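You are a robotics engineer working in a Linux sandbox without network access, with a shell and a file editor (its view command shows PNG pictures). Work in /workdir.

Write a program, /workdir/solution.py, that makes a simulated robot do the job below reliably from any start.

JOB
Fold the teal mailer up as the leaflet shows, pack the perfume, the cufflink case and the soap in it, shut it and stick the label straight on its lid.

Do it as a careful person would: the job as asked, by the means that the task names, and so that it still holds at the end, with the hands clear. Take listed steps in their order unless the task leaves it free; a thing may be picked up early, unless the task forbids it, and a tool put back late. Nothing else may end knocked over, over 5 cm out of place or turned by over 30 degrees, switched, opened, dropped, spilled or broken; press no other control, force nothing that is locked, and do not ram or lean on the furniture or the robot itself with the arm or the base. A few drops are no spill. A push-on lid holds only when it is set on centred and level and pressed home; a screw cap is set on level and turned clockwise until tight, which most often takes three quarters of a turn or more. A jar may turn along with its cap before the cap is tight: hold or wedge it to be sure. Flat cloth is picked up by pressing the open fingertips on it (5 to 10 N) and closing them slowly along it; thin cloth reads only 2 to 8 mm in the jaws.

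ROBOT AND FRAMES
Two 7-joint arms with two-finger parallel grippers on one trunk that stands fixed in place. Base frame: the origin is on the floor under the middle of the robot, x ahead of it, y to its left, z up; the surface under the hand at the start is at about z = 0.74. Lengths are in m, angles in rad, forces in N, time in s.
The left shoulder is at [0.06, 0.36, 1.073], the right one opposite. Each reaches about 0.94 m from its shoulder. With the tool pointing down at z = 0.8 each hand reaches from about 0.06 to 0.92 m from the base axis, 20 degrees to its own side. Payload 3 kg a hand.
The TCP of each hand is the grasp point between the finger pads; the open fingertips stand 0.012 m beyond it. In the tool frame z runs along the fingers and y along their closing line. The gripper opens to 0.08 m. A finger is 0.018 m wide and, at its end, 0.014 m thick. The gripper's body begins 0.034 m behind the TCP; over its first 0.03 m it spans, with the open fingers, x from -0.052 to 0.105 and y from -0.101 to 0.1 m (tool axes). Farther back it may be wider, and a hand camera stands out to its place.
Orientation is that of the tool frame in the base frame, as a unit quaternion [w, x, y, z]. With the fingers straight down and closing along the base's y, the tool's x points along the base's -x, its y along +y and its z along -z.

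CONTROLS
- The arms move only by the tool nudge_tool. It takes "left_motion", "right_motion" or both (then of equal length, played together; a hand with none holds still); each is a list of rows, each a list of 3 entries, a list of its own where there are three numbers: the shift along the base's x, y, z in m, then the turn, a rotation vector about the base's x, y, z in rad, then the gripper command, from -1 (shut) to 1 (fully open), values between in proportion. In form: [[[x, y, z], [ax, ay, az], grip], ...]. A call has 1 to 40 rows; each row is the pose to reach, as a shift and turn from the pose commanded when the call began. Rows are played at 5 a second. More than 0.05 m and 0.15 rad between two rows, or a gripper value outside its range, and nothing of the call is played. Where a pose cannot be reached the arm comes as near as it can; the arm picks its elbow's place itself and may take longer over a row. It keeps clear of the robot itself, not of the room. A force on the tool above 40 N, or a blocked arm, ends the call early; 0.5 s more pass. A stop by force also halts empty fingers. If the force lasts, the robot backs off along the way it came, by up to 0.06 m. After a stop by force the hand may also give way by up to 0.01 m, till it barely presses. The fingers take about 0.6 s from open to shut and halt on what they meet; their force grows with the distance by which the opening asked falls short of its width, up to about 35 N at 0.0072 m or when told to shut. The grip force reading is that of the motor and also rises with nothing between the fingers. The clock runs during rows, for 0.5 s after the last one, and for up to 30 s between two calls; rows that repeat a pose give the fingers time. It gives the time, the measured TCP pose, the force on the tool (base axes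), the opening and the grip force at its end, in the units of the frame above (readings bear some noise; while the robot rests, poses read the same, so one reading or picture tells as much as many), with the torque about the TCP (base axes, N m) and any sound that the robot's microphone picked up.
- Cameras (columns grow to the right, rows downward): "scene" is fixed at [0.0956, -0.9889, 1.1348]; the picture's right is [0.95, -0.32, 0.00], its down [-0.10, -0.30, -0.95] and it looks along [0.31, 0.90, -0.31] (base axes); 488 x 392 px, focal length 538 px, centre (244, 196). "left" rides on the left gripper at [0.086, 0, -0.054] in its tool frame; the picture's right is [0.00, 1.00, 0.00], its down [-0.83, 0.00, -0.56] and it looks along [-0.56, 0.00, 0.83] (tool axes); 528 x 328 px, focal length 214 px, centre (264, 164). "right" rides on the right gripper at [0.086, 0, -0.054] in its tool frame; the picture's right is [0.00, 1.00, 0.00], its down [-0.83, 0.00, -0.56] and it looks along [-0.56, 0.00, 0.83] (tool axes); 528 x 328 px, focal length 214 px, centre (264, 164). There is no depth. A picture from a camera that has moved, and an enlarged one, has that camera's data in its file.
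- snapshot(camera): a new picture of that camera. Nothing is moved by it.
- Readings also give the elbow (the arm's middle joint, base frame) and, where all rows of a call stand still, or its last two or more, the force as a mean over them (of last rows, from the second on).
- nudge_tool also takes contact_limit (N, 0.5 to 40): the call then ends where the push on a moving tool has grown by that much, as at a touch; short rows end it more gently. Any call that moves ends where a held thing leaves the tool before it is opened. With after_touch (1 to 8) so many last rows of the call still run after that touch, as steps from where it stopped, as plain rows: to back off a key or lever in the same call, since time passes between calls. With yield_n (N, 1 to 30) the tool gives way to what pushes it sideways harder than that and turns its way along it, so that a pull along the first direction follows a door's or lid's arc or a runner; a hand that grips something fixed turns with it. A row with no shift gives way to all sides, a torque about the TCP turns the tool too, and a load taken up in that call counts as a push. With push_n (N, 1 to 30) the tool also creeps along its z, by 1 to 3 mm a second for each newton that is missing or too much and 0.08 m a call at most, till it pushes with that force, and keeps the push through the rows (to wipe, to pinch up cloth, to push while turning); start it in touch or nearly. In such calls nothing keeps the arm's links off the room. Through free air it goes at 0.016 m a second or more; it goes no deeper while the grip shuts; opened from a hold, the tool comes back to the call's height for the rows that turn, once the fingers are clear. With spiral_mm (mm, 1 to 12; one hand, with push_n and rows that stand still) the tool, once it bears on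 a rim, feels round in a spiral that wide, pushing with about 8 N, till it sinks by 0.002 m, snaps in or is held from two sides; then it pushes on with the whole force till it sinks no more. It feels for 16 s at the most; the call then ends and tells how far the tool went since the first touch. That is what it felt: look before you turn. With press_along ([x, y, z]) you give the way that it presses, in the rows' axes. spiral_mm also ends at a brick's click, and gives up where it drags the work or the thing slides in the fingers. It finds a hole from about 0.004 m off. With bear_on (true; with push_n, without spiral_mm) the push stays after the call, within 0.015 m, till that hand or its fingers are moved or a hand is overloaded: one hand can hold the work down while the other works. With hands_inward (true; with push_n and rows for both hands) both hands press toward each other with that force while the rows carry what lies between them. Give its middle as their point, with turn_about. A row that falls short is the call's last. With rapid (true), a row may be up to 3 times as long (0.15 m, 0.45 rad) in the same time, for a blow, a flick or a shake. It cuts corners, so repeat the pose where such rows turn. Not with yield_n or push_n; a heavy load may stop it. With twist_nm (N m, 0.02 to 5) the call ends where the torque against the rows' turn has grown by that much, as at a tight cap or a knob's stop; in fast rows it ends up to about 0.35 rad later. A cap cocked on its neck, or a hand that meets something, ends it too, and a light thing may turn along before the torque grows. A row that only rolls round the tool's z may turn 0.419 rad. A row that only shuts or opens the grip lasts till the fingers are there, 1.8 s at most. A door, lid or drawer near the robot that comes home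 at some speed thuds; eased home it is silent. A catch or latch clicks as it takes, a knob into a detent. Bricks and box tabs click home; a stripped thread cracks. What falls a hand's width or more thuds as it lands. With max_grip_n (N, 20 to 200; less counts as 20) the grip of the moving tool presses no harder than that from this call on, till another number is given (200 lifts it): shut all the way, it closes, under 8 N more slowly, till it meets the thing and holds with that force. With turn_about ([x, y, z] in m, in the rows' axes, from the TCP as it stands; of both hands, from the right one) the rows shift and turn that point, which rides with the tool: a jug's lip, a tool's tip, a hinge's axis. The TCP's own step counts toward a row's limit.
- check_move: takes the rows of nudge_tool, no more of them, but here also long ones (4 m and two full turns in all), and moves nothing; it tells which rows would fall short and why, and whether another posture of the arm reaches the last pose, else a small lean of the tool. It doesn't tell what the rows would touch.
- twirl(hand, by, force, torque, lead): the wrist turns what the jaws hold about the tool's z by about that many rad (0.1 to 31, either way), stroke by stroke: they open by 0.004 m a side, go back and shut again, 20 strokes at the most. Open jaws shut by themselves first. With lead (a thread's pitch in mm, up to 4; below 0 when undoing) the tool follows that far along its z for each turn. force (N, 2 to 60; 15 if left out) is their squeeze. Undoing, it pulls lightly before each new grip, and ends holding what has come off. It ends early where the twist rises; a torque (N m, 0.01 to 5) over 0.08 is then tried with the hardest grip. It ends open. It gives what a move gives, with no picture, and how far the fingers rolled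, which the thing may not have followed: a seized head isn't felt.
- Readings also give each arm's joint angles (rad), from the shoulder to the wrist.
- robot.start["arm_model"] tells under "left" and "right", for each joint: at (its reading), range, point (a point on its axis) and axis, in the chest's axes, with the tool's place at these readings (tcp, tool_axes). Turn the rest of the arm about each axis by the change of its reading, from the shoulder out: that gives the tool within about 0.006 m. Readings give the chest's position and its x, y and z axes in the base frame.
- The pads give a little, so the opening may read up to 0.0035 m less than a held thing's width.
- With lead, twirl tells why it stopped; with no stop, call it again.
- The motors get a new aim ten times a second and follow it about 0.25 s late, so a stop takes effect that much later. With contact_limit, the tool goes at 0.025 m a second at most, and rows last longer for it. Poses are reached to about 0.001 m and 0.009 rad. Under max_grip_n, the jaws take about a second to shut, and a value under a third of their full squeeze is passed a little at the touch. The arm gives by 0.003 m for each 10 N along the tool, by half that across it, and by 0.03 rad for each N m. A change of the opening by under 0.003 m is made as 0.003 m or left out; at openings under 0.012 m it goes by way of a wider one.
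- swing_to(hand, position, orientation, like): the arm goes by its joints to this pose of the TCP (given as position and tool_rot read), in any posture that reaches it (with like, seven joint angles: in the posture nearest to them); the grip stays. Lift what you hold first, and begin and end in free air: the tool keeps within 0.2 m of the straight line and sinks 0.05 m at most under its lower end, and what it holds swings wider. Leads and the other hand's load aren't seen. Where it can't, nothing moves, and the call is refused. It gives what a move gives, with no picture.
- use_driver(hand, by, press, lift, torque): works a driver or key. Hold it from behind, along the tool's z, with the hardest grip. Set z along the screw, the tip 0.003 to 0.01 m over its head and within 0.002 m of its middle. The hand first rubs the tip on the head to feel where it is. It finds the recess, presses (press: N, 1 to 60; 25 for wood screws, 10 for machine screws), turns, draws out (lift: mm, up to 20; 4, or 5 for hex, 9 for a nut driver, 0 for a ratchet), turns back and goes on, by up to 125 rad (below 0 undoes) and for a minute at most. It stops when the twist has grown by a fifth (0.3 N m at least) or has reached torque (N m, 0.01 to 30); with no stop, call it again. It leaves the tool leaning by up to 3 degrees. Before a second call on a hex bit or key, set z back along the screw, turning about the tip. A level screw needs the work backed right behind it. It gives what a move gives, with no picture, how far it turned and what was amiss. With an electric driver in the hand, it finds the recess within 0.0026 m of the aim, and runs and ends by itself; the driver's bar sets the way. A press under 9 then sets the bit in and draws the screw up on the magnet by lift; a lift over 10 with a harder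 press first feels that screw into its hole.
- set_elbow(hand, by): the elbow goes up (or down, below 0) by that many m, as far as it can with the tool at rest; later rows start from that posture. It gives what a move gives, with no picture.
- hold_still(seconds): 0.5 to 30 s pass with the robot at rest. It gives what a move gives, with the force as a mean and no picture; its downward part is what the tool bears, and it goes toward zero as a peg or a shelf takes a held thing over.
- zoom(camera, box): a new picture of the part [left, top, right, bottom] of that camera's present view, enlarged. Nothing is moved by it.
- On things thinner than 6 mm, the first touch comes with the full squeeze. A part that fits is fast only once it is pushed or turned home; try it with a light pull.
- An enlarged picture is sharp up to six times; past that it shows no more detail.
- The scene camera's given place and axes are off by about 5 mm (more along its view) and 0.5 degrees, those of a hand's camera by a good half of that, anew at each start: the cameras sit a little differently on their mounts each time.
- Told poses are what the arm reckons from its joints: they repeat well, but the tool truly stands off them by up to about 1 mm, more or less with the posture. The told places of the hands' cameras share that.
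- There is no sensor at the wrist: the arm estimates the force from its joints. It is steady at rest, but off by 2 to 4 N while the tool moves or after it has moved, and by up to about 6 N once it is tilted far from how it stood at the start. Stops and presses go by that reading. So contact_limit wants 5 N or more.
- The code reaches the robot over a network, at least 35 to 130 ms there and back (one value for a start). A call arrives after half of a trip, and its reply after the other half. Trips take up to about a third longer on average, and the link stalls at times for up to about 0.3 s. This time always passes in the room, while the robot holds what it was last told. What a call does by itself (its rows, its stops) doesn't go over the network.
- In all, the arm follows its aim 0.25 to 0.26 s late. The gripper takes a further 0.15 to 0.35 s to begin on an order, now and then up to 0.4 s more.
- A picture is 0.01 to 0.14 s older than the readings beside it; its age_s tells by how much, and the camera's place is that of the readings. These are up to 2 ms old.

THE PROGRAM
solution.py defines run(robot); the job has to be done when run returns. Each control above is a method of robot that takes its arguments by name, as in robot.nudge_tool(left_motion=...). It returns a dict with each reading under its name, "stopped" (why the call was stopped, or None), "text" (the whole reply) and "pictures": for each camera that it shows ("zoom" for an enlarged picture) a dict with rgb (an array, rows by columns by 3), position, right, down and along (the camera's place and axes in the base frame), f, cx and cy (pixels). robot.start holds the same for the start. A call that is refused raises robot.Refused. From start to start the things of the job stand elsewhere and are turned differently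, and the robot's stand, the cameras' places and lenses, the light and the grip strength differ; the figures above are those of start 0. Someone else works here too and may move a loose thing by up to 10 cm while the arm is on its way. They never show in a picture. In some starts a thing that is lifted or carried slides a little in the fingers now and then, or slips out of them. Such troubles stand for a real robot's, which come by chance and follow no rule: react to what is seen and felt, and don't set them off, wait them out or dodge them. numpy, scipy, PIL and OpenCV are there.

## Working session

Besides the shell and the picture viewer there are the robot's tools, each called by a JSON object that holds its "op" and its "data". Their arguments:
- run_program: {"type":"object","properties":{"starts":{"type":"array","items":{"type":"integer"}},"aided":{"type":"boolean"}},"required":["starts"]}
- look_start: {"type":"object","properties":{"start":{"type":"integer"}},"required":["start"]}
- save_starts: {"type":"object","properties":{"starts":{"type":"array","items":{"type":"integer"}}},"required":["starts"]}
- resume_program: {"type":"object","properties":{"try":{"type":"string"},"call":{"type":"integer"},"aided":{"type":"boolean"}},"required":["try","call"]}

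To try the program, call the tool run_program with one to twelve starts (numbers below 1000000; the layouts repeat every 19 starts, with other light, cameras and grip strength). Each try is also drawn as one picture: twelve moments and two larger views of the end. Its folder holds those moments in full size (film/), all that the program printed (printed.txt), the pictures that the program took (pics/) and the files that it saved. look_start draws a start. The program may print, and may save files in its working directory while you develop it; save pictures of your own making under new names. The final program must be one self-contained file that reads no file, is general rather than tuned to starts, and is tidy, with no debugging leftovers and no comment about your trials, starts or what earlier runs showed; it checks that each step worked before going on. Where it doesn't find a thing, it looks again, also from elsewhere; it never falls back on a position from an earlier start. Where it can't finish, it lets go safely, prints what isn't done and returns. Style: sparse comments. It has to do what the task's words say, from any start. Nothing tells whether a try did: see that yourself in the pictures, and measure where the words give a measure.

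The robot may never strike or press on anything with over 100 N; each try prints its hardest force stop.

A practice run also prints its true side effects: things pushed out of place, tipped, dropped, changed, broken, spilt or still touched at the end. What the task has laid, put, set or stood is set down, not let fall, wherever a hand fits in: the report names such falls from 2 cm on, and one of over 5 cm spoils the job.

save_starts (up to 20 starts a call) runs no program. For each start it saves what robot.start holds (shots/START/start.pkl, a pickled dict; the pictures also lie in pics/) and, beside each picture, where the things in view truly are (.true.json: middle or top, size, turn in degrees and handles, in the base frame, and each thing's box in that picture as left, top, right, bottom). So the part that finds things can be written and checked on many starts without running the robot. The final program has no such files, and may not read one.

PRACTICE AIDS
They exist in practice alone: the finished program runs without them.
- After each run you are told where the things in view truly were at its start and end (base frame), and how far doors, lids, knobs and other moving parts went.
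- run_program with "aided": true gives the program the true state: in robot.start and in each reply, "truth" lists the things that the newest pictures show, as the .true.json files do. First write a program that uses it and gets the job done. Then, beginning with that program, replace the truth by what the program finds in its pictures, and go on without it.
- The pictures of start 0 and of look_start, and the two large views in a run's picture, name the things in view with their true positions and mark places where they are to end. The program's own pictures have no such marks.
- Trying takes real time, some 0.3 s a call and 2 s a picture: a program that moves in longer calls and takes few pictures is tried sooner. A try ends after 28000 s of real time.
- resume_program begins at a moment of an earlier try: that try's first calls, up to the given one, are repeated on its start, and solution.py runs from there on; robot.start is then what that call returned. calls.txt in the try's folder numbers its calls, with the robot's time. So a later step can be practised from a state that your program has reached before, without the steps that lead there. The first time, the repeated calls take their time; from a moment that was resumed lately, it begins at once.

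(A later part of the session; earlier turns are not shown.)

```bash
cd /workdir && ./build final && python3 -m pyflakes solution.py 2>/dev/null; grep -n "#" solution.py; cat src/c_see.py
```

```text
10:# Lengths are in mm and angles in degrees.
222:    bleed = 1.8  # Pixels by which a background e times as bright eats into the card.
1004:    # The mailer is drawn against the working hand, since an outer wall that leans out jams the inner one on the ears.
1012:        arms.move({work: [arms.aim[work]] * 150})  # A wall whose tabs have not taken creeps open.
1268:    # Seeing
1399:    # Making room
1511:    # Trying
1569:    # The job


class Camera:
    def __init__(self):
        self.mount, self.wood = np.zeros(6), None


class Picture:
    """A hand camera's picture, its colours balanced on the table's wood."""

    def __init__(self, raw, camera, hulls):
        self.camera, self.f, self.centre = camera, raw["f"], np.array([raw["cx"], raw["cy"]]) - 0.5
        self.told = np.array(raw["position"]) * 1000, np.array([raw["right"], raw["down"], raw["along"]]).T
        rgb = cv2.GaussianBlur(raw["rgb"].astype(np.float32), (0, 0), 0.7) + 1
        if camera.wood is None:
            hue, saturation, _ = cv2.split(cv2.cvtColor(rgb / 256, cv2.COLOR_RGB2HSV))
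            camera.wood = np.median(rgb[(hue > 10) & (hue < 70) & (saturation > 0.2)], axis=0)
        self.rgb, self.tints = rgb / camera.wood, {}
        self.bright = self.rgb.mean(2)
        hidden = np.ones(rgb.shape[:2], np.uint8)
        hidden[1:-1, 1:-1] = 0
        for P in hulls:
            P = P[(P - self.position) @ self.axes[:, 2] > 5]
            if len(P) > 2:
                cv2.fillConvexPoly(hidden, cv2.convexHull(self.project(P).astype(np.int32)), 1)
        self.clear = 1 - cv2.dilate(hidden, np.ones((9, 9), np.uint8)).astype(np.float32)
        card = cv2.morphologyEx(self.tint("teal"), cv2.MORPH_CLOSE, np.ones((5, 5), np.uint8))
        self.teal = self.clear * np.clip(7 * card - 3.1, -1, 1)

    @property
    def position(self):
        return self.told[0] + self.told[1] @ self.camera.mount[:3]

    @property
    def axes(self):
        return self.told[1] @ Rot.from_rotvec(np.radians(self.camera.mount[3:])).as_matrix()

    def project(self, P):
        c = (P - self.position) @ self.axes
        return c[..., :2] / np.maximum(c[..., 2:], 1) * self.f + self.centre

    def tint(self, name):
        """A map that is near 1 on the named colour and near 0 on wood."""
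        if name not in self.tints:
            (R, G, B), bright = cv2.split(self.rgb), self.bright
            near = cv2.GaussianBlur(bright, (0, 0), 3) + 0.03
            if name == "black":
                hue = np.max([2.3 * R - 1.3 * B, 1.2 * bright - 0.6, 0.1 * bright, 3 * self.tint("teal") - 1.7], 0)
                hue = cv2.morphologyEx(hue, cv2.MORPH_OPEN, np.ones((9, 9), np.uint8))
                value = 1.1 - 1.1 * hue / cv2.blur(cv2.morphologyEx(hue, cv2.MORPH_CLOSE, np.ones((101, 101), np.uint8)), (15, 15))
                value *= np.clip(6.2 - 10 * ndimage.maximum_filter(cv2.blur(self.tint("teal"), (5, 5)), 9), 0, 1)
            elif name == "white":
                value = cv2.morphologyEx(np.minimum(2.5 * (B - R), R), cv2.MORPH_CLOSE, np.ones((9, 9), np.uint8))
                level = cv2.GaussianBlur(cv2.dilate(np.maximum(0.85 * value, 0.7 * R), np.ones((41, 41), np.uint8)), (0, 0), 8)
                value = np.maximum(value / np.maximum(level, 0.55), np.clip(0.55 * R, 0.2, 0.5))
            elif name == "grey":
                value = np.log(B / R)
            elif name == "yellow":
                value = (0.9 * (R + G) - 1.8 * B) / near
                value /= cv2.blur(ndimage.maximum_filter(np.maximum(0.8 * cv2.blur(value, (7, 7)), 1), 61), (15, 15))
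            else:
                value = {"teal": (G + B) / 2 - R, "pink": 3.7 * (R - G) + 1.5 * (B - G)}[name] / near
            self.tints[name] = value
        return self.tints[name]

    def edges(self, thing, state, reach):
        """Looks across the thing's outline for the step in its colour: point numbers, pixels, normals, offsets, steps."""
        P, out = thing.rim(state)
        i = np.flatnonzero(thing.shown(state, self) & (sample(self.clear, self.project(P)) > 0.99))
        u = self.project(P[i])
        along = self.project(P[i] + thing.tangents(state)[i]) - u
        normal = unit(along[:, ::-1] * (1, -1))
        normal *= np.sign(((self.project(P[i] + out[i]) - u) * normal).sum(1))[:, None]
        offsets = np.arange(-reach - 1.5, reach + 1.6, 0.5)
        contrast = np.log(sample(self.bright, u + 3 * normal) / sample(self.bright, u - 4 * normal))
        bleed = thing.bleed * (np.clip(contrast, -0.3, 1.4) - 0.2)
        line = u[:, None] + normal[:, None] * (offsets - bleed[:, None])[..., None]
        profile = sample(self.tint(thing.tint), line)
        step = (profile[:, :-6] - profile[:, 6:]) * sample(self.clear, line)[:, 3:-3]
        best = step.max(1, initial=0)
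        peak = offsets[3:-3][(step * (1 - 0.3 * np.abs(offsets[3:-3]) / reach)).argmax(1)]
        weight = np.maximum(step - 0.65 * best[:, None], 1e-9) * (np.abs(offsets[3:-3] - peak[:, None]) < 2.1)
        return i, u, normal, weight @ offsets[3:-3] / weight.sum(1), best


def sample(image, u):
    return ndimage.map_coordinates(image, [u[..., 1], u[..., 0]], order=1, mode="nearest")


def misfit(thing, state, pictures, edges):
    P = thing.rim(state)[0]
    return np.concatenate([(((p.project(P[i]) - u) * normal).sum(1) - offset)[step > 0.25]
                           for p, (i, u, normal, offset, step) in zip(pictures, edges)])


def fit(thing, state, pictures, free=(0, 1, 2), reaches=(10, 5, 2.5)):
    """Fits the free numbers of the state to the pictures; also gives the share of the outline that was found."""
    state, free = np.array(state, float), list(free)
    guess, firmness = state[free], np.where(np.array(free) < 3, 0.01, 0.1)
    for reach in reaches:
        edges = [p.edges(thing, state, reach) for p in pictures]

        def errors(v):
            state[free] = guess + v
            return np.r_[misfit(thing, state, pictures, edges), firmness * v]

        left = errors(least_squares(errors, state[free] - guess, loss="cauchy", f_scale=reach / 2.2, max_nfev=12).x)
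    expected = sum(len(e[0]) for e in edges)
    return state, (np.abs(left[:-len(free)]) < 1.5).sum() / max(expected, 20)


def calibrate(mailer, pictures):
    """Finds how the cameras sit on their mounts from several views of the flat blank."""
    cameras = list({id(p.camera): p.camera for p in pictures}.values())
    v, start = np.zeros(3 + 6 * len(cameras)), mailer.state[:3].copy()
    for reach in (10, 5, 2.5):
        edges = [p.edges(mailer, mailer.state, reach) for p in pictures]

        def errors(v):
            mailer.state[:3] = start + v[:3]
            for camera, mount in zip(cameras, v[3:].reshape(-1, 6)):
                camera.mount = mount.copy()
            return np.r_[misfit(mailer, mailer.state, pictures, edges), (v[3:].reshape(-1, 2, 3) / [[10], [1]]).ravel()]

        v = least_squares(errors, v, loss="cauchy", f_scale=reach / 4, max_nfev=15).x
        left = errors(v)
    return (np.abs(left) < 1.5).sum() / max(sum(len(e[0]) for e in edges), 20)


def grid(z):
    x, y = np.meshgrid(GRID_X, GRID_Y, indexing="ij")
    return np.stack([x, y, np.full(x.shape, TABLE + z)], -1)


def around(p, radius):
    return np.hypot(GRID_X[:, None] - p[0], GRID_Y - p[1]) < radius


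def overhead(pictures, tint, z):
    """The plane z from above: 1 where it has the tint, -1 where not, 0 where unseen."""
    total, seen = 0, 1e-6
    for p in pictures:
        u = p.project(grid(z))
        clear = sample(p.clear, u)
        total, seen = total + clear * np.clip(4 * sample(p.tint(tint), u) - 2.2, -1, 1), seen + clear
    return (total / seen).astype(np.float32)


def search(view, patches, yaws, allowed=True):
    """Where a pattern of (outline, value) patches fits the overhead view best: x, y, yaw and the match, 1 at most."""
    half = int(max(np.linalg.norm(o, axis=1).max() for o, _ in patches) / CELL) + 2
    view, best = np.pad(view, half), (0, 0, 0, -1)
    for yaw in yaws:
        pattern = np.zeros((2 * half + 1, 2 * half + 1), np.float32)
        for outline, value in patches:
            corners = (np.array(outline) @ rot("z", yaw)[:2, :2].T / CELL + half)[:, ::-1]
            cv2.fillPoly(pattern, [np.round(corners * 16).astype(np.int32)], value, shift=4)
        match = np.where(allowed, cv2.matchTemplate(view, pattern, cv2.TM_CCORR) / np.abs(pattern).sum(), -1)
        i, j = np.unravel_index(match.argmax(), match.shape)
        if match[i, j] > best[3]:
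            best = GRID_X[i], GRID_Y[j], yaw, match[i, j]
    return np.array(best[:3], float), best[3]


def ringed(outlines, width):
    ring = width * np.array([(cosd(a), sind(a)) for a in range(0, 360, 45)])
    hulls = [cv2.convexHull((np.array(o)[:, None] + ring).reshape(-1, 2).astype(np.float32))[:, 0] for o in outlines]
    return [(h, -1) for h in hulls] + [(o, 1) for o in outlines]


def table_lines(pictures):
    """The table's front and left edges, and the foot of the leaflet: straight lines where the wood ends."""
    total, seen = 0, 1e-6
    for p in pictures:
        u = p.project(grid(0))
        grey = sample(p.tint("grey"), u)
        usable = ndimage.binary_erosion((sample(p.clear, u) > 0.99) & (sample(p.tint("teal"), u) < 0.55), np.ones((5, 5)))
        total = total + usable * np.clip([5 * (np.roll(grey, -2, a) - np.roll(grey, 2, a)) for a in (0, 1)], -1, 1)
        seen = seen + usable
    ahead, aside = (total / seen).astype(np.float32)
    front = ndimage.uniform_filter1d(-ahead[:, np.abs(GRID_Y) < 450].mean(1), 3) * (GRID_X < 500)
    i = np.flatnonzero((front == ndimage.maximum_filter1d(front, 5)) & (front >= 0.4 * front.max()))[-1]
    left = ndimage.uniform_filter1d(aside[i:i + 100].mean(0), 3) * (GRID_Y > 380)
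    foot, match = search(ahead, [(rectangle(500, 8), -0.5), (rectangle(420, 8), 1)], range(-114, -65, 2),
                         (np.abs(GRID_X[:, None] - GRID_X[i] - 450) < 130) & (GRID_Y > -150))
    return GRID_X[i], GRID_Y[left.argmax()], foot, min(front[i], left.max(), match)


def contents(picture, F, tint):
    """The area inside the open mailer that a good of that tint covers."""
    u = picture.project(F.world(np.mgrid[-76:77:2, -52:53:2, 22:23].T[0]))
    teal, pink, yellow = (sample(picture.tint(name), u) for name in ("teal", "pink", "yellow"))
    kind = np.where(np.maximum(pink, yellow) < 0.3, "black", np.where(pink > yellow, "pink", "yellow"))
    return 4 * ndimage.binary_opening((teal < 0.42) & (kind == tint), np.ones((8, 8))).sum()


def overlap(mailer, state, pictures):
    """How well the mailer's silhouette covers the teal: the sum of +1 on teal and -1 off it, and its area."""
    score, area = 0, 1
    corners = mailer.corners(state)
    for p in pictures:
        mask = np.zeros(p.clear.shape, np.uint8)
        for P in corners:
            cv2.fillConvexPoly(mask, np.round(16 * p.project(P)).astype(np.int32), 1, shift=4)
        n = cv2.countNonZero(mask)
        score, area = score + n * cv2.mean(p.teal, mask)[0], area + n * cv2.mean(p.clear, mask)[0]
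    return score, area


def settle(mailer, state, pictures, sweeps=()):
    """Moves the silhouette onto the teal; sweeps lists (panel, angles) that are tried throughout."""
    def best(i, values):
        trials = [np.r_[state[:i], v, state[i + 1:]] for v in values]
        return max(trials, key=lambda s: overlap(mailer, s, pictures)[0] - 1.5 * abs(s[i] - state[i]))

    for step in (24, 10, 4):
        for _ in range(6):
            before = state
            for i in range(3):
                state = best(i, state[i] + np.array((0, -step, step)) / (1 + (i == 2)))
            if (state == before).all():
                break
        for name, angles in sweeps if step < 24 else ():
            state = best(mailer.index[name], [state[mailer.index[name]], *angles])
    return state


def recheck(mailer, state, pictures, names):
    """Tries every angle for those of the named panels whose edges are not where the state has them."""
    def backing(s, panel, miss=-1):
        return sum(np.where((step > 0.25) & (np.abs(offset) < 2), 1, miss)[mailer.owner[i] + 3 == panel].sum()
                   for i, _, _, offset, step in (p.edges(mailer, s, 2.5) for p in pictures))

    for k in (mailer.index[name] for name in names if not name.endswith(("top", "inner", "tuck"))):
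        if backing(state, k, -2) <= 0:
            best = max((np.r_[state[:k], a, state[k + 1:]] for a in range(-20, 100, 5)), key=lambda s: backing(s, k))
            state = best if backing(best, k) > max(backing(state, k), 0) + 5 else state
    return state
```

{"op": "run_program", "data": {"starts": [182,183,184,185,186,187,188,189,197,219,194,199]}}

```text
start 182: the program ran to its end; ended at 919 s after 460 calls; force stops 1, the hardest at 40 N; side effects: none; picture: runs/108_start182/film.png
truly, at the start (base frame, m): teal mailer middle [0.422, 0.006, 0.741], turned -109.0 degrees; perfume middle [0.517, 0.285, 0.751], turned 5.0 degrees; teal mailer inside top [0.426, 0.005, 0.743], turned -109.0 degrees; cufflink case middle [0.402, 0.272, 0.75], turned 68.0 degrees; soap middle [0.607, 0.198, 0.749], turned 39.0 degrees; label middle [0.443, -0.446, 0.815], turned -89.0 degrees; teal mailer tuck flap middle [0.669, -0.08, 0.741], turned to -0.0 degrees (shut 90.0, open 0.0); teal mailer right lid wing middle [0.557, -0.149, 0.741], turned to 0.0 degrees (shut 90.0, open 0.0); teal mailer lid middle [0.59, -0.052, 0.741], turned to -0.0 degrees (shut 90.0, open 0.0); leaflet middle [0.806, 0.212, 0.873], turned -91.0 degrees; teal mailer right back ear middle [0.468, -0.13, 0.741], turned to 0.0 degrees (shut 90.0, open 0.0); teal mailer back wall middle [0.507, -0.023, 0.741], turned to -0.0 degrees (shut 90.0, open 0.0); teal mailer left lid wing middle [0.624, 0.044, 0.741], turned to 0.0 degrees (shut 90.0, open 0.0); teal mailer left inner wall middle [0.485, 0.184, 0.741], turned to 0.0 degrees (shut 90.0, open 0.0); teal mailer left wall top middle [0.474, 0.153, 0.741], turned to 0.0 degrees (shut 90.0, open 0.0); teal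 mailer left back ear middle [0.543, 0.084, 0.741], turned to 0.0 degrees (shut 90.0, open 0.0)
truly, at the end (base frame, m): label middle [0.513, -0.034, 0.802], turned -87.0 degrees; teal mailer right wall top middle [0.513, -0.088, 0.803], turned to 78.3 degrees (shut 90.0, open 0.0); teal mailer left wall top middle [0.503, 0.087, 0.803], turned to 77.7 degrees (shut 90.0, open 0.0); teal mailer right outer wall middle [0.513, -0.092, 0.772], turned to 89.7 degrees (shut 90.0, open 0.0); teal mailer right lid wing middle [0.513, -0.08, 0.778], turned to 91.0 degrees (shut 90.0, open 0.0); teal mailer left outer wall middle [0.503, 0.09, 0.772], turned to 89.7 degrees (shut 90.0, open 0.0); teal mailer right inner wall middle [0.512, -0.084, 0.774], turned to 100.9 degrees (shut 90.0, open 0.0); teal mailer left inner wall middle [0.504, 0.083, 0.774], turned to 101.5 degrees (shut 90.0, open 0.0); teal mailer lid middle [0.509, -0.001, 0.8], turned to 91.5 degrees (shut 90.0, open 0.0); teal mailer front wall middle [0.449, -0.004, 0.772], turned to 89.6 degrees (shut 90.0, open 0.0); teal mailer tuck flap middle [0.452, -0.004, 0.771], turned to 88.0 degrees (shut 90.0, open 0.0); teal mailer back wall middle [0.567, 0.002, 0.772], turned to 90.8 degrees (shut 90.0, open 0.0); label feeder middle [0.484, -0.445, 0.777], turned -89.0 degrees; leaflet middle [0.806, 0.212, 0.873], turned -91.0 degrees
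truly, parts that move: teal mailer tuck flap turns from 90 (shut) to 0 (open) degrees: -0 at the start, -1.8 to 105 on the way, 88 at the end; teal mailer right lid wing turns from 90 (shut) to 0 (open) degrees: 0 at the start, 0 to 160 on the way, 91 at the end; teal mailer lid turns from 90 (shut) to 0 (open) degrees: -0 at the start, -1.8 to 91.5 on the way, 91.5 at the end; teal mailer right back ear turns from 90 (shut) to 0 (open) degrees: 0 at the start, -19.1 to 90.3 on the way, 89.5 at the end; teal mailer back wall turns from 90 (shut) to 0 (open) degrees: -0 at the start, -0 to 144.7 on the way, 90.8 at the end; teal mailer left lid wing turns from 90 (shut) to 0 (open) degrees: 0 at the start, -14.8 to 160.3 on the way, 90.2 at the end; teal mailer left inner wall turns from 90 (shut) to 0 (open) degrees: 0 at the start, 0 to 136.8 on the way, 101.5 at the end; teal mailer left wall top turns from 90 (shut) to 0 (open) degrees: 0 at the start, 0 to 79.5 on the way, 77.7 at the end

start 183: the program ran to its end; ended at 916 s after 471 calls; force stops 1, the hardest at 40 N; side effects: none; picture: runs/108_start183/film.png
truly, at the start (base frame, m): teal mailer middle [0.519, 0.013, 0.741], turned -117.0 degrees; perfume middle [0.721, 0.167, 0.751], turned 149.0 degrees; teal mailer inside top [0.523, 0.011, 0.743], turned -117.0 degrees; cufflink case middle [0.647, 0.266, 0.75], turned 118.0 degrees; soap middle [0.458, 0.368, 0.749], turned 159.0 degrees; label middle [0.664, -0.324, 0.815], turned -97.0 degrees; teal mailer right inner wall middle [0.434, -0.155, 0.741], turned to 0.0 degrees (shut 90.0, open 0.0); teal mailer right wall top middle [0.449, -0.126, 0.741], turned to 0.0 degrees (shut 90.0, open 0.0); teal mailer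 right back ear middle [0.547, -0.128, 0.741], turned to 0.0 degrees (shut 90.0, open 0.0); teal mailer right outer wall middle [0.464, -0.095, 0.741], turned to -0.0 degrees (shut 90.0, open 0.0); teal mailer left inner wall middle [0.604, 0.182, 0.741], turned to 0.0 degrees (shut 90.0, open 0.0); teal mailer left front ear middle [0.491, 0.154, 0.741], turned to -0.0 degrees (shut 90.0, open 0.0); teal mailer right lid wing middle [0.633, -0.158, 0.741], turned to 0.0 degrees (shut 90.0, open 0.0); teal mailer left wall top middle [0.589, 0.152, 0.741], turned to 0.0 degrees (shut 90.0, open 0.0); teal mailer right front ear middle [0.389, -0.049, 0.741], turned to -0.0 degrees (shut 90.0, open 0.0); teal mailer left outer wall middle [0.574, 0.122, 0.741], turned to -0.0 degrees (shut 90.0, open 0.0)
truly, at the end (base frame, m): label middle [0.508, -0.013, 0.802], turned -87.0 degrees; teal mailer left wall top middle [0.497, 0.108, 0.803], turned to 77.7 degrees (shut 90.0, open 0.0); teal mailer right wall top middle [0.508, -0.067, 0.803], turned to 78.2 degrees (shut 90.0, open 0.0); teal mailer left outer wall middle [0.497, 0.111, 0.772], turned to 89.7 degrees (shut 90.0, open 0.0); teal mailer right outer wall middle [0.508, -0.07, 0.772], turned to 89.7 degrees (shut 90.0, open 0.0); teal mailer right lid wing middle [0.508, -0.059, 0.778], turned to 90.7 degrees (shut 90.0, open 0.0); teal mailer left inner wall middle [0.497, 0.104, 0.774], turned to 101.4 degrees (shut 90.0, open 0.0); teal mailer right inner wall middle [0.508, -0.063, 0.774], turned to 101.0 degrees (shut 90.0, open 0.0); teal mailer lid middle [0.503, 0.021, 0.8], turned to 91.5 degrees (shut 90.0, open 0.0); teal mailer front wall middle [0.444, 0.017, 0.772], turned to 89.6 degrees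 (shut 90.0, open 0.0); teal mailer back wall middle [0.561, 0.024, 0.772], turned to 90.8 degrees (shut 90.0, open 0.0); label feeder middle [0.705, -0.329, 0.777], turned -97.0 degrees
truly, parts that move: teal mailer right inner wall turns from 90 (shut) to 0 (open) degrees: 0 at the start, 0 to 135.9 on the way, 101 at the end; teal mailer right wall top turns from 90 (shut) to 0 (open) degrees: 0 at the start, -0.1 to 79.6 on the way, 78.2 at the end; teal mailer right back ear turns from 90 (shut) to 0 (open) degrees: 0 at the start, -18.8 to 90.2 on the way, 89.5 at the end; teal mailer right outer wall turns from 90 (shut) to 0 (open) degrees: -0 at the start, -0 to 90.5 on the way, 89.7 at the end; teal mailer left inner wall turns from 90 (shut) to 0 (open) degrees: 0 at the start, 0 to 135 on the way, 101.4 at the end; teal mailer left front ear turns from 90 (shut) to 0 (open) degrees: -0 at the start, -20.6 to 92.6 on the way, 89.5 at the end; teal mailer right lid wing turns from 90 (shut) to 0 (open) degrees: 0 at the start, 0 to 160.1 on the way, 90.7 at the end; teal mailer left wall top turns from 90 (shut) to 0 (open) degrees: 0 at the start, 0 to 79.6 on the way, 77.7 at the end

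start 184: the program ran to its end; ended at 885 s after 440 calls; force stops 0; side effects: none; picture: runs/108_start184/film.png
truly, at the start (base frame, m): teal mailer middle [0.384, 0.046, 0.741], turned -105.0 degrees; perfume middle [0.35, 0.379, 0.751], turned -155.0 degrees; teal mailer inside top [0.387, 0.045, 0.743], turned -105.0 degrees; cufflink case middle [0.492, 0.363, 0.75], turned 98.0 degrees; soap middle [0.567, 0.214, 0.749], turned 152.0 degrees; label middle [0.528, -0.254, 0.815], turned -112.0 degrees; teal mailer lid middle [0.555, -0.001, 0.741], turned to -0.0 degrees (shut 90.0, open 0.0); teal mailer right lid wing middle [0.528, -0.099, 0.741], turned to 0.0 degrees (shut 90.0, open 0.0); teal mailer tuck flap middle [0.636, -0.023, 0.741], turned to -0.0 degrees (shut 90.0, open 0.0); teal mailer back wall middle [0.47, 0.023, 0.741], turned to -0.0 degrees (shut 90.0, open 0.0); teal mailer right back ear middle [0.438, -0.086, 0.741], turned to 0.0 degrees (shut 90.0, open 0.0); teal mailer left lid wing middle [0.583, 0.097, 0.741], turned to 0.0 degrees (shut 90.0, open 0.0); teal mailer left inner wall middle [0.434, 0.228, 0.741], turned to 0.0 degrees (shut 90.0, open 0.0); label feeder middle [0.567, -0.269, 0.777], turned -112.0 degrees; leaflet middle [0.762, 0.165, 0.873], turned -86.0 degrees; teal mailer left wall top middle [0.425, 0.196, 0.741], turned to 0.0 degrees (shut 90.0, open 0.0)
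truly, at the end (base frame, m): label middle [0.448, 0.092, 0.802], turned -88.0 degrees; teal mailer left wall top middle [0.44, 0.212, 0.803], turned to 78.9 degrees (shut 90.0, open 0.0); teal mailer right wall top middle [0.446, 0.037, 0.803], turned to 78.2 degrees (shut 90.0, open 0.0); teal mailer left outer wall middle [0.44, 0.216, 0.772], turned to 89.7 degrees (shut 90.0, open 0.0); teal mailer right outer wall middle [0.446, 0.034, 0.772], turned to 89.7 degrees (shut 90.0, open 0.0); teal mailer right lid wing middle [0.447, 0.045, 0.778], turned to 90.6 degrees (shut 90.0, open 0.0); teal mailer left inner wall middle [0.44, 0.208, 0.774], turned to 100.3 degrees (shut 90.0, open 0.0); teal mailer right inner wall middle [0.446, 0.041, 0.774], turned to 101.0 degrees (shut 90.0, open 0.0); teal mailer lid middle [0.444, 0.125, 0.8], turned to 91.5 degrees (shut 90.0, open 0.0); teal mailer front wall middle [0.384, 0.122, 0.772], turned to 89.6 degrees (shut 90.0, open 0.0); teal mailer back wall middle [0.501, 0.127, 0.772], turned to 90.8 degrees (shut 90.0, open 0.0); label feeder middle [0.567, -0.269, 0.777], turned -112.0 degrees; leaflet middle [0.762, 0.165, 0.873], turned -86.0 degrees
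truly, parts that move: teal mailer lid turns from 90 (shut) to 0 (open) degrees: -0 at the start, -2.2 to 91.5 on the way, 91.5 at the end; teal mailer right lid wing turns from 90 (shut) to 0 (open) degrees: 0 at the start, 0 to 159.8 on the way, 90.6 at the end; teal mailer tuck flap turns from 90 (shut) to 0 (open) degrees: -0 at the start, -1.4 to 106.2 on the way, 88.1 at the end; teal mailer back wall turns from 90 (shut) to 0 (open) degrees: -0 at the start, -0 to 144.8 on the way, 90.8 at the end; teal mailer right back ear turns from 90 (shut) to 0 (open) degrees: 0 at the start, -19.5 to 90.8 on the way, 89.5 at the end; teal mailer left lid wing turns from 90 (shut) to 0 (open) degrees: 0 at the start, -14.2 to 159.8 on the way, 90.3 at the end; teal mailer left inner wall turns from 90 (shut) to 0 (open) degrees: 0 at the start, 0 to 136.5 on the way, 100.3 at the end; teal mailer left wall top turns from 90 (shut) to 0 (open) degrees: 0 at the start, 0 to 80.7 on the way, 78.9 at the end

start 185: the program ran to its end; ended at 915 s after 468 calls; force stops 0; side effects: none; picture: runs/108_start185/film.png
truly, at the start (base frame, m): teal mailer middle [0.436, -0.068, 0.741], turned -176.0 degrees; perfume middle [0.524, 0.227, 0.751], turned 131.0 degrees; teal mailer inside top [0.437, -0.072, 0.743], turned -176.0 degrees; cufflink case middle [0.607, 0.119, 0.75], turned -32.0 degrees; soap middle [0.415, 0.246, 0.749], turned 44.0 degrees; label middle [0.608, -0.464, 0.815], turned -65.0 degrees; teal mailer left lid wing middle [0.552, -0.238, 0.741], turned to 0.0 degrees (shut 90.0, open 0.0); teal mailer left back ear middle [0.556, -0.148, 0.741], turned to 0.0 degrees (shut 90.0, open 0.0); leaflet middle [0.838, 0.185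, 0.873], turned -92.0 degrees; label feeder middle [0.645, -0.446, 0.777], turned -65.0 degrees; teal mailer left inner wall middle [0.624, -0.054, 0.741], turned to 0.0 degrees (shut 90.0, open 0.0); teal mailer left wall top middle [0.591, -0.056, 0.741], turned to 0.0 degrees (shut 90.0, open 0.0); teal mailer lid middle [0.45, -0.245, 0.741], turned to -0.0 degrees (shut 90.0, open 0.0); teal mailer left outer wall middle [0.557, -0.059, 0.741], turned to -0.0 degrees (shut 90.0, open 0.0); teal mailer tuck flap middle [0.457, -0.329, 0.741], turned to -0.0 degrees (shut 90.0, open 0.0); teal mailer back wall middle [0.443, -0.158, 0.741], turned to -0.0 degrees (shut 90.0, open 0.0)
truly, at the end (base frame, m): label middle [0.484, 0.025, 0.802], turned -87.0 degrees; teal mailer right wall top middle [0.486, -0.029, 0.803], turned to 78.3 degrees (shut 90.0, open 0.0); teal mailer left wall top middle [0.478, 0.146, 0.803], turned to 77.8 degrees (shut 90.0, open 0.0); teal mailer left outer wall middle [0.478, 0.15, 0.772], turned to 89.7 degrees (shut 90.0, open 0.0); teal mailer right outer wall middle [0.486, -0.032, 0.772], turned to 89.7 degrees (shut 90.0, open 0.0); teal mailer right lid wing middle [0.486, -0.02, 0.778], turned to 90.5 degrees (shut 90.0, open 0.0); teal mailer right inner wall middle [0.486, -0.025, 0.774], turned to 100.9 degrees (shut 90.0, open 0.0); teal mailer left inner wall middle [0.478, 0.143, 0.774], turned to 101.4 degrees (shut 90.0, open 0.0); teal mailer lid middle [0.482, 0.059, 0.8], turned to 91.5 degrees (shut 90.0, open 0.0); teal mailer front wall middle [0.423, 0.056, 0.772], turned to 89.6 degrees (shut 90.0, open 0.0); teal mailer back wall middle [0.54, 0.062, 0.772], turned to 90.8 degrees (shut 90.0, open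 0.0); leaflet middle [0.84, 0.189, 0.873], turned -92.0 degrees; label feeder middle [0.645, -0.446, 0.777], turned -65.0 degrees
truly, parts that move: teal mailer left lid wing turns from 90 (shut) to 0 (open) degrees: 0 at the start, -13.8 to 159.9 on the way, 90.4 at the end; teal mailer left back ear turns from 90 (shut) to 0 (open) degrees: 0 at the start, -19.1 to 91.6 on the way, 89.5 at the end; teal mailer left inner wall turns from 90 (shut) to 0 (open) degrees: 0 at the start, 0 to 136.4 on the way, 101.4 at the end; teal mailer left wall top turns from 90 (shut) to 0 (open) degrees: 0 at the start, 0 to 79.6 on the way, 77.8 at the end; teal mailer lid turns from 90 (shut) to 0 (open) degrees: -0 at the start, -1.6 to 91.5 on the way, 91.5 at the end; teal mailer left outer wall turns from 90 (shut) to 0 (open) degrees: -0 at the start, -0 to 90.5 on the way, 89.7 at the end; teal mailer tuck flap turns from 90 (shut) to 0 (open) degrees: -0 at the start, -1.2 to 104.5 on the way, 88 at the end; teal mailer back wall turns from 90 (shut) to 0 (open) degrees: -0 at the start, -0 to 144.7 on the way, 90.8 at the end

start 186: the program ran to its end; ended at 848 s after 418 calls; force stops 0; side effects: none; picture: runs/108_start186/film.png
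truly, at the start (base frame, m): teal mailer middle [0.372, -0.081, 0.741], turned -110.0 degrees; perfume middle [0.607, 0.147, 0.751], turned -85.0 degrees; teal mailer inside top [0.376, -0.082, 0.743], turned -110.0 degrees; cufflink case middle [0.476, 0.359, 0.75], turned -166.0 degrees; soap middle [0.422, 0.212, 0.749], turned 13.0 degrees; label middle [0.619, -0.403, 0.815], turned -89.0 degrees; label feeder middle [0.66, -0.402, 0.777], turned -89.0 degrees; teal mailer right lid wing middle [0.505, -0.238, 0.741], turned to 0.0 degrees (shut 90.0, open 0.0); leaflet middle [0.847, 0.116, 0.873], turned -90.0 degrees; teal mailer tuck flap middle [0.618, -0.17, 0.741], turned to -0.0 degrees (shut 90.0, open 0.0); teal mailer lid middle [0.539, -0.141, 0.741], turned to -0.0 degrees (shut 90.0, open 0.0); teal mailer right back ear middle [0.416, -0.218, 0.741], turned to 0.0 degrees (shut 90.0, open 0.0); teal mailer back wall middle [0.456, -0.111, 0.741], turned to -0.0 degrees (shut 90.0, open 0.0); teal mailer left inner wall middle [0.436, 0.097, 0.741], turned to 0.0 degrees (shut 90.0, open 0.0); teal mailer left lid wing middle [0.574, -0.046, 0.741], turned to 0.0 degrees (shut 90.0, open 0.0); teal mailer right outer wall middle [0.33, -0.195, 0.741], turned to -0.0 degrees (shut 90.0, open 0.0)
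truly, at the end (base frame, m): label middle [0.472, -0.031, 0.802], turned -86.0 degrees; teal mailer left wall top middle [0.461, 0.091, 0.803], turned to 77.4 degrees (shut 90.0, open 0.0); teal mailer right wall top middle [0.473, -0.084, 0.803], turned to 78.8 degrees (shut 90.0, open 0.0); teal mailer left outer wall middle [0.46, 0.095, 0.772], turned to 89.7 degrees (shut 90.0, open 0.0); teal mailer right lid wing middle [0.473, -0.075, 0.778], turned to 90.1 degrees (shut 90.0, open 0.0); teal mailer right outer wall middle [0.473, -0.087, 0.772], turned to 89.7 degrees (shut 90.0, open 0.0); teal mailer left inner wall middle [0.461, 0.087, 0.774], turned to 101.8 degrees (shut 90.0, open 0.0); teal mailer right inner wall middle [0.473, -0.08, 0.774], turned to 100.4 degrees (shut 90.0, open 0.0); teal mailer lid middle [0.467, 0.004, 0.8], turned to 91.5 degrees (shut 90.0, open 0.0); teal mailer front wall middle [0.408, 0.0, 0.772], turned to 89.6 degrees (shut 90.0, open 0.0); label feeder middle [0.659, -0.402, 0.777], turned -89.0 degrees; leaflet middle [0.847, 0.116, 0.873], turned -90.0 degrees
truly, parts that move: teal mailer right lid wing turns from 90 (shut) to 0 (open) degrees: 0 at the start, -0.1 to 160.1 on the way, 90.1 at the end; teal mailer tuck flap turns from 90 (shut) to 0 (open) degrees: -0 at the start, -1.4 to 104.6 on the way, 88 at the end; teal mailer lid turns from 90 (shut) to 0 (open) degrees: -0 at the start, -1.5 to 91.5 on the way, 91.5 at the end; teal mailer right back ear turns from 90 (shut) to 0 (open) degrees: 0 at the start, -17.4 to 90.2 on the way, 89.5 at the end; teal mailer back wall turns from 90 (shut) to 0 (open) degrees: -0 at the start, -0 to 144 on the way, 90.8 at the end; teal mailer left inner wall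 turns from 90 (shut) to 0 (open) degrees: 0 at the start, 0 to 134.6 on the way, 101.8 at the end; teal mailer left lid wing turns from 90 (shut) to 0 (open) degrees: 0 at the start, -14.4 to 159.9 on the way, 90.3 at the end; teal mailer right outer wall turns from 90 (shut) to 0 (open) degrees: -0 at the start, -0 to 90.5 on the way, 89.7 at the end

start 187: the program ran to its end; ended at 989 s after 481 calls; force stops 1, the hardest at 40 N; side effects: none; picture: runs/108_start187/film.png
truly, at the start (base frame, m): teal mailer middle [0.472, -0.151, 0.741], turned 128.0 degrees; perfume middle [0.422, 0.263, 0.751], turned -171.0 degrees; teal mailer inside top [0.469, -0.154, 0.743], turned 128.0 degrees; cufflink case middle [0.503, 0.171, 0.75], turned -146.0 degrees; soap middle [0.33, 0.169, 0.749], turned 2.0 degrees; label middle [0.401, -0.466, 0.815], turned -123.0 degrees; leaflet middle [0.789, 0.122, 0.873], turned -88.0 degrees; teal mailer left back ear middle [0.473, -0.295, 0.741], turned to 0.0 degrees (shut 90.0, open 0.0); teal mailer left outer wall middle [0.547, -0.247, 0.741], turned to -0.0 degrees (shut 90.0, open 0.0); teal mailer left wall top middle [0.568, -0.274, 0.741], turned to 0.0 degrees (shut 90.0, open 0.0); teal mailer left inner wall middle [0.588, -0.3, 0.741], turned to 0.0 degrees (shut 90.0, open 0.0); teal mailer back wall middle [0.401, -0.207, 0.741], turned to -0.0 degrees (shut 90.0, open 0.0); teal mailer left front ear middle [0.611, -0.186, 0.741], turned to -0.0 degrees (shut 90.0, open 0.0); teal mailer left lid wing middle [0.394, -0.342, 0.741], turned to 0.0 degrees (shut 90.0, open 0.0); teal mailer lid middle [0.332, -0.261, 0.741], turned to -0.0 degrees (shut 90.0, open 0.0); teal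 mailer front wall middle [0.542, -0.096, 0.741], turned to 0.0 degrees (shut 90.0, open 0.0)
truly, at the end (base frame, m): label middle [0.501, -0.037, 0.802], turned -88.0 degrees; teal mailer right wall top middle [0.5, -0.092, 0.803], turned to 78.3 degrees (shut 90.0, open 0.0); teal mailer left wall top middle [0.494, 0.083, 0.803], turned to 78.0 degrees (shut 90.0, open 0.0); teal mailer right outer wall middle [0.5, -0.095, 0.772], turned to 89.7 degrees (shut 90.0, open 0.0); teal mailer right lid wing middle [0.501, -0.084, 0.778], turned to 90.4 degrees (shut 90.0, open 0.0); teal mailer left outer wall middle [0.494, 0.087, 0.772], turned to 89.7 degrees (shut 90.0, open 0.0); teal mailer right inner wall middle [0.5, -0.088, 0.774], turned to 100.8 degrees (shut 90.0, open 0.0); teal mailer left inner wall middle [0.494, 0.08, 0.774], turned to 101.2 degrees (shut 90.0, open 0.0); teal mailer lid middle [0.498, -0.004, 0.8], turned to 91.5 degrees (shut 90.0, open 0.0); teal mailer front wall middle [0.438, -0.006, 0.772], turned to 89.5 degrees (shut 90.0, open 0.0); teal mailer tuck flap middle [0.441, -0.006, 0.771], turned to 88.1 degrees (shut 90.0, open 0.0); teal mailer back wall middle [0.556, -0.002, 0.772], turned to 90.8 degrees (shut 90.0, open 0.0); leaflet middle [0.789, 0.122, 0.873], turned -88.0 degrees; label feeder middle [0.436, -0.489, 0.777], turned -124.0 degrees
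truly, parts that move: teal mailer left back ear turns from 90 (shut) to 0 (open) degrees: 0 at the start, -17.9 to 91.2 on the way, 89.5 at the end; teal mailer left outer wall turns from 90 (shut) to 0 (open) degrees: -0 at the start, -0 to 90.5 on the way, 89.7 at the end; teal mailer left wall top turns from 90 (shut) to 0 (open) degrees: 0 at the start, 0 to 79.8 on the way, 78 at the end; teal mailer left inner wall turns from 90 (shut) to 0 (open) degrees: 0 at the start, 0 to 137.1 on the way, 101.2 at the end; teal mailer back wall turns from 90 (shut) to 0 (open) degrees: -0 at the start, -0 to 144.2 on the way, 90.8 at the end; teal mailer left front ear turns from 90 (shut) to 0 (open) degrees: -0 at the start, -27.9 to 90.3 on the way, 89.5 at the end; teal mailer left lid wing turns from 90 (shut) to 0 (open) degrees: 0 at the start, -14.6 to 160.8 on the way, 90.4 at the end; teal mailer lid turns from 90 (shut) to 0 (open) degrees: -0 at the start, -1.8 to 91.5 on the way, 91.5 at the end

start 188: the program ran to its end; ended at 1037 s after 503 calls; force stops 2, the hardest at 40 N; side effects: none; picture: runs/108_start188/film.png
truly, at the start (base frame, m): teal mailer middle [0.374, -0.132, 0.741], turned -91.0 degrees; perfume middle [0.437, 0.256, 0.751], turned -125.0 degrees; teal mailer inside top [0.378, -0.132, 0.743], turned -91.0 degrees; cufflink case middle [0.491, 0.057, 0.75], turned -160.0 degrees; soap middle [0.342, 0.14, 0.749], turned 169.0 degrees; label middle [0.559, -0.413, 0.815], turned -62.0 degrees; teal mailer right back ear middle [0.46, -0.247, 0.741], turned to 0.0 degrees (shut 90.0, open 0.0); teal mailer right wall top middle [0.372, -0.288, 0.741], turned to 0.0 degrees (shut 90.0, open 0.0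); teal mailer right outer wall middle [0.372, -0.254, 0.741], turned to -0.0 degrees (shut 90.0, open 0.0); teal mailer right lid wing middle [0.551, -0.237, 0.741], turned to 0.0 degrees (shut 90.0, open 0.0); teal mailer right inner wall middle [0.371, -0.321, 0.741], turned to 0.0 degrees (shut 90.0, open 0.0); label feeder middle [0.595, -0.394, 0.777], turned -62.0 degrees; teal mailer back wall middle [0.464, -0.133, 0.741], turned to -0.0 degrees (shut 90.0, open 0.0); teal mailer lid middle [0.551, -0.135, 0.741], turned to -0.0 degrees (shut 90.0, open 0.0); leaflet middle [0.759, 0.108, 0.873], turned -82.0 degrees; teal mailer left inner wall middle [0.377, 0.056, 0.741], turned to 0.0 degrees (shut 90.0, open 0.0)
truly, at the end (base frame, m): label middle [0.454, 0.087, 0.802], turned -88.0 degrees; teal mailer right wall top middle [0.453, 0.03, 0.803], turned to 78.0 degrees (shut 90.0, open 0.0); teal mailer left wall top middle [0.446, 0.205, 0.803], turned to 77.5 degrees (shut 90.0, open 0.0); teal mailer right outer wall middle [0.453, 0.026, 0.772], turned to 89.7 degrees (shut 90.0, open 0.0); teal mailer right lid wing middle [0.453, 0.038, 0.778], turned to 91.4 degrees (shut 90.0, open 0.0); teal mailer right inner wall middle [0.452, 0.033, 0.774], turned to 101.2 degrees (shut 90.0, open 0.0); teal mailer left outer wall middle [0.446, 0.208, 0.772], turned to 89.7 degrees (shut 90.0, open 0.0); teal mailer left inner wall middle [0.446, 0.201, 0.774], turned to 101.7 degrees (shut 90.0, open 0.0); teal mailer lid middle [0.45, 0.117, 0.8], turned to 91.5 degrees (shut 90.0, open 0.0); teal mailer front wall middle [0.39, 0.115, 0.772], turned to 89.6 degrees (shut 90.0, open 0.0); teal mailer back wall middle [0.508, 0.119, 0.772], turned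 to 90.8 degrees (shut 90.0, open 0.0); leaflet middle [0.759, 0.108, 0.873], turned -82.0 degrees; label feeder middle [0.595, -0.394, 0.777], turned -62.0 degrees
truly, parts that move: teal mailer right back ear turns from 90 (shut) to 0 (open) degrees: 0 at the start, -18.3 to 90.9 on the way, 89.5 at the end; teal mailer right wall top turns from 90 (shut) to 0 (open) degrees: 0 at the start, -0.1 to 79.5 on the way, 78 at the end; teal mailer right outer wall turns from 90 (shut) to 0 (open) degrees: -0 at the start, -0 to 90.5 on the way, 89.7 at the end; teal mailer right lid wing turns from 90 (shut) to 0 (open) degrees: 0 at the start, 0 to 160.8 on the way, 91.4 at the end; teal mailer right inner wall turns from 90 (shut) to 0 (open) degrees: 0 at the start, 0 to 134.9 on the way, 101.2 at the end; teal mailer back wall turns from 90 (shut) to 0 (open) degrees: -0 at the start, -0 to 144.4 on the way, 90.8 at the end; teal mailer lid turns from 90 (shut) to 0 (open) degrees: -0 at the start, -1.9 to 91.5 on the way, 91.5 at the end; teal mailer left inner wall turns from 90 (shut) to 0 (open) degrees: 0 at the start, 0 to 136.4 on the way, 101.7 at the end

start 189: the program ran to its end; ended at 1038 s after 509 calls; force stops 1, the hardest at 47 N; side effects: none; picture: runs/108_start189/film.png
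truly, at the start (base frame, m): teal mailer middle [0.349, -0.145, 0.741], turned -73.0 degrees; perfume middle [0.404, 0.208, 0.751], turned -17.0 degrees; teal mailer inside top [0.353, -0.144, 0.743], turned -73.0 degrees; cufflink case middle [0.525, 0.199, 0.75], turned -146.0 degrees; soap middle [0.571, 0.321, 0.749], turned 76.0 degrees; label middle [0.323, -0.536, 0.815], turned -86.0 degrees; leaflet middle [0.77, 0.012, 0.873], turned -82.0 degrees; teal mailer right back ear middle [0.466, -0.228, 0.741], turned to 0.0 degrees (shut 90.0, open 0.0); teal mailer right lid wing middle [0.549, -0.19, 0.741], turned to 0.0 degrees (shut 90.0, open 0.0); teal mailer right inner wall middle [0.404, -0.325, 0.741], turned to 0.0 degrees (shut 90.0, open 0.0); teal mailer right wall top middle [0.394, -0.293, 0.741], turned to 0.0 degrees (shut 90.0, open 0.0); teal mailer right outer wall middle [0.384, -0.261, 0.741], turned to -0.0 degrees (shut 90.0, open 0.0); teal mailer left lid wing middle [0.49, 0.005, 0.741], turned to 0.0 degrees (shut 90.0, open 0.0); teal mailer back wall middle [0.435, -0.119, 0.741], turned to -0.0 degrees (shut 90.0, open 0.0); teal mailer lid middle [0.519, -0.093, 0.741], turned to -0.0 degrees (shut 90.0, open 0.0); teal mailer right front ear middle [0.297, -0.279, 0.741], turned to -0.0 degrees (shut 90.0, open 0.0)
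truly, at the end (base frame, m): label middle [0.499, -0.146, 0.802], turned -87.0 degrees; teal mailer right wall top middle [0.5, -0.2, 0.803], turned to 78.7 degrees (shut 90.0, open 0.0); teal mailer left wall top middle [0.492, -0.025, 0.803], turned to 78.3 degrees (shut 90.0, open 0.0); teal mailer right outer wall middle [0.5, -0.203, 0.772], turned to 89.7 degrees (shut 90.0, open 0.0); teal mailer left outer wall middle [0.492, -0.022, 0.772], turned to 89.7 degrees (shut 90.0, open 0.0); teal mailer right lid wing middle [0.5, -0.192, 0.778], turned to 90.7 degrees (shut 90.0, open 0.0); teal mailer right inner wall middle [0.499, -0.196, 0.774], turned to 100.4 degrees (shut 90.0, open 0.0); teal mailer left inner wall middle [0.492, -0.029, 0.774], turned to 100.9 degrees (shut 90.0, open 0.0); teal mailer lid middle [0.497, -0.112, 0.8], turned to 91.5 degrees (shut 90.0, open 0.0); teal mailer front wall middle [0.437, -0.115, 0.772], turned to 89.6 degrees (shut 90.0, open 0.0); label feeder middle [0.364, -0.532, 0.777], turned -86.0 degrees; leaflet middle [0.77, 0.012, 0.873], turned -82.0 degrees
truly, parts that move: teal mailer right back ear turns from 90 (shut) to 0 (open) degrees: 0 at the start, -20.4 to 90.1 on the way, 89.5 at the end; teal mailer right lid wing turns from 90 (shut) to 0 (open) degrees: 0 at the start, 0 to 160.3 on the way, 90.7 at the end; teal mailer right inner wall turns from 90 (shut) to 0 (open) degrees: 0 at the start, 0 to 136.3 on the way, 100.4 at the end; teal mailer right wall top turns from 90 (shut) to 0 (open) degrees: 0 at the start, -0.2 to 80.1 on the way, 78.7 at the end; teal mailer right outer wall turns from 90 (shut) to 0 (open) degrees: -0 at the start, -0 to 90.5 on the way, 89.7 at the end; teal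 mailer left lid wing turns from 90 (shut) to 0 (open) degrees: 0 at the start, -13.8 to 161.5 on the way, 91.7 at the end; teal mailer back wall turns from 90 (shut) to 0 (open) degrees: -0 at the start, -0 to 145.2 on the way, 90.8 at the end; teal mailer lid turns from 90 (shut) to 0 (open) degrees: -0 at the start, -1.5 to 91.5 on the way, 91.5 at the end

start 197: the program ran to its end; ended at 921 s after 460 calls; force stops 0; side effects: none; picture: runs/108_start197/film.png
truly, at the start (base frame, m): teal mailer middle [0.482, 0.049, 0.741], turned -144.0 degrees; perfume middle [0.485, 0.338, 0.751], turned 55.0 degrees; teal mailer inside top [0.484, 0.046, 0.743], turned -144.0 degrees; cufflink case middle [0.656, 0.369, 0.75], turned 88.0 degrees; soap middle [0.344, 0.215, 0.749], turned -132.0 degrees; label middle [0.382, -0.283, 0.815], turned -56.0 degrees; teal mailer right back ear middle [0.443, -0.09, 0.741], turned to 0.0 degrees (shut 90.0, open 0.0); teal mailer back wall middle [0.535, -0.023, 0.741], turned to -0.0 degrees (shut 90.0, open 0.0); teal mailer right lid wing middle [0.506, -0.155, 0.741], turned to 0.0 degrees (shut 90.0, open 0.0); teal mailer right outer wall middle [0.384, -0.023, 0.741], turned to -0.0 degrees (shut 90.0, open 0.0); teal mailer lid middle [0.587, -0.094, 0.741], turned to -0.0 degrees (shut 90.0, open 0.0); teal mailer right wall top middle [0.357, -0.044, 0.741], turned to 0.0 degrees (shut 90.0, open 0.0); label feeder middle [0.416, -0.26, 0.777], turned -56.0 degrees; teal mailer right inner wall middle [0.33, -0.063, 0.741], turned to 0.0 degrees (shut 90.0, open 0.0); teal mailer tuck flap middle [0.637, -0.162, 0.741], turned to -0.0 degrees (shut 90.0, open 0.0); teal mailer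 left back ear middle [0.626, 0.045, 0.741], turned to 0.0 degrees (shut 90.0, open 0.0)
truly, at the end (base frame, m): label middle [0.525, 0.051, 0.802], turned -88.0 degrees; teal mailer left wall top middle [0.517, 0.174, 0.803], turned to 77.3 degrees (shut 90.0, open 0.0); teal mailer right wall top middle [0.526, -0.001, 0.803], turned to 78.4 degrees (shut 90.0, open 0.0); teal mailer left outer wall middle [0.516, 0.177, 0.772], turned to 89.7 degrees (shut 90.0, open 0.0); teal mailer right outer wall middle [0.526, -0.005, 0.772], turned to 89.7 degrees (shut 90.0, open 0.0); teal mailer right lid wing middle [0.526, 0.007, 0.778], turned to 89.5 degrees (shut 90.0, open 0.0); teal mailer left inner wall middle [0.517, 0.17, 0.774], turned to 101.8 degrees (shut 90.0, open 0.0); teal mailer right inner wall middle [0.526, 0.002, 0.774], turned to 100.8 degrees (shut 90.0, open 0.0); teal mailer lid middle [0.522, 0.086, 0.8], turned to 91.5 degrees (shut 90.0, open 0.0); teal mailer front wall middle [0.462, 0.083, 0.772], turned to 89.6 degrees (shut 90.0, open 0.0); label feeder middle [0.416, -0.26, 0.777], turned -57.0 degrees; teal mailer back wall middle [0.58, 0.089, 0.772], turned to 90.8 degrees (shut 90.0, open 0.0); leaflet middle [0.811, 0.268, 0.873], turned -91.0 degrees
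truly, parts that move: teal mailer right back ear turns from 90 (shut) to 0 (open) degrees: 0 at the start, -17.9 to 90 on the way, 89.5 at the end; teal mailer back wall turns from 90 (shut) to 0 (open) degrees: -0 at the start, -0 to 144.2 on the way, 90.8 at the end; teal mailer right lid wing turns from 90 (shut) to 0 (open) degrees: 0 at the start, 0 to 160.8 on the way, 89.5 at the end; teal mailer right outer wall turns from 90 (shut) to 0 (open) degrees: -0 at the start, -0 to 90.4 on the way, 89.7 at the end; teal mailer lid turns from 90 (shut) to 0 (open) degrees: -0 at the start, -1.8 to 91.5 on the way, 91.5 at the end; teal mailer right wall top turns from 90 (shut) to 0 (open) degrees: 0 at the start, -0.1 to 79.9 on the way, 78.4 at the end; teal mailer right inner wall turns from 90 (shut) to 0 (open) degrees: 0 at the start, 0 to 122.2 on the way, 100.8 at the end; teal mailer tuck flap turns from 90 (shut) to 0 (open) degrees: -0 at the start, -1.6 to 105.6 on the way, 88 at the end

start 219: the program ran to its end; ended at 934 s after 448 calls; force stops 0; side effects: none; picture: runs/108_start219/film.png
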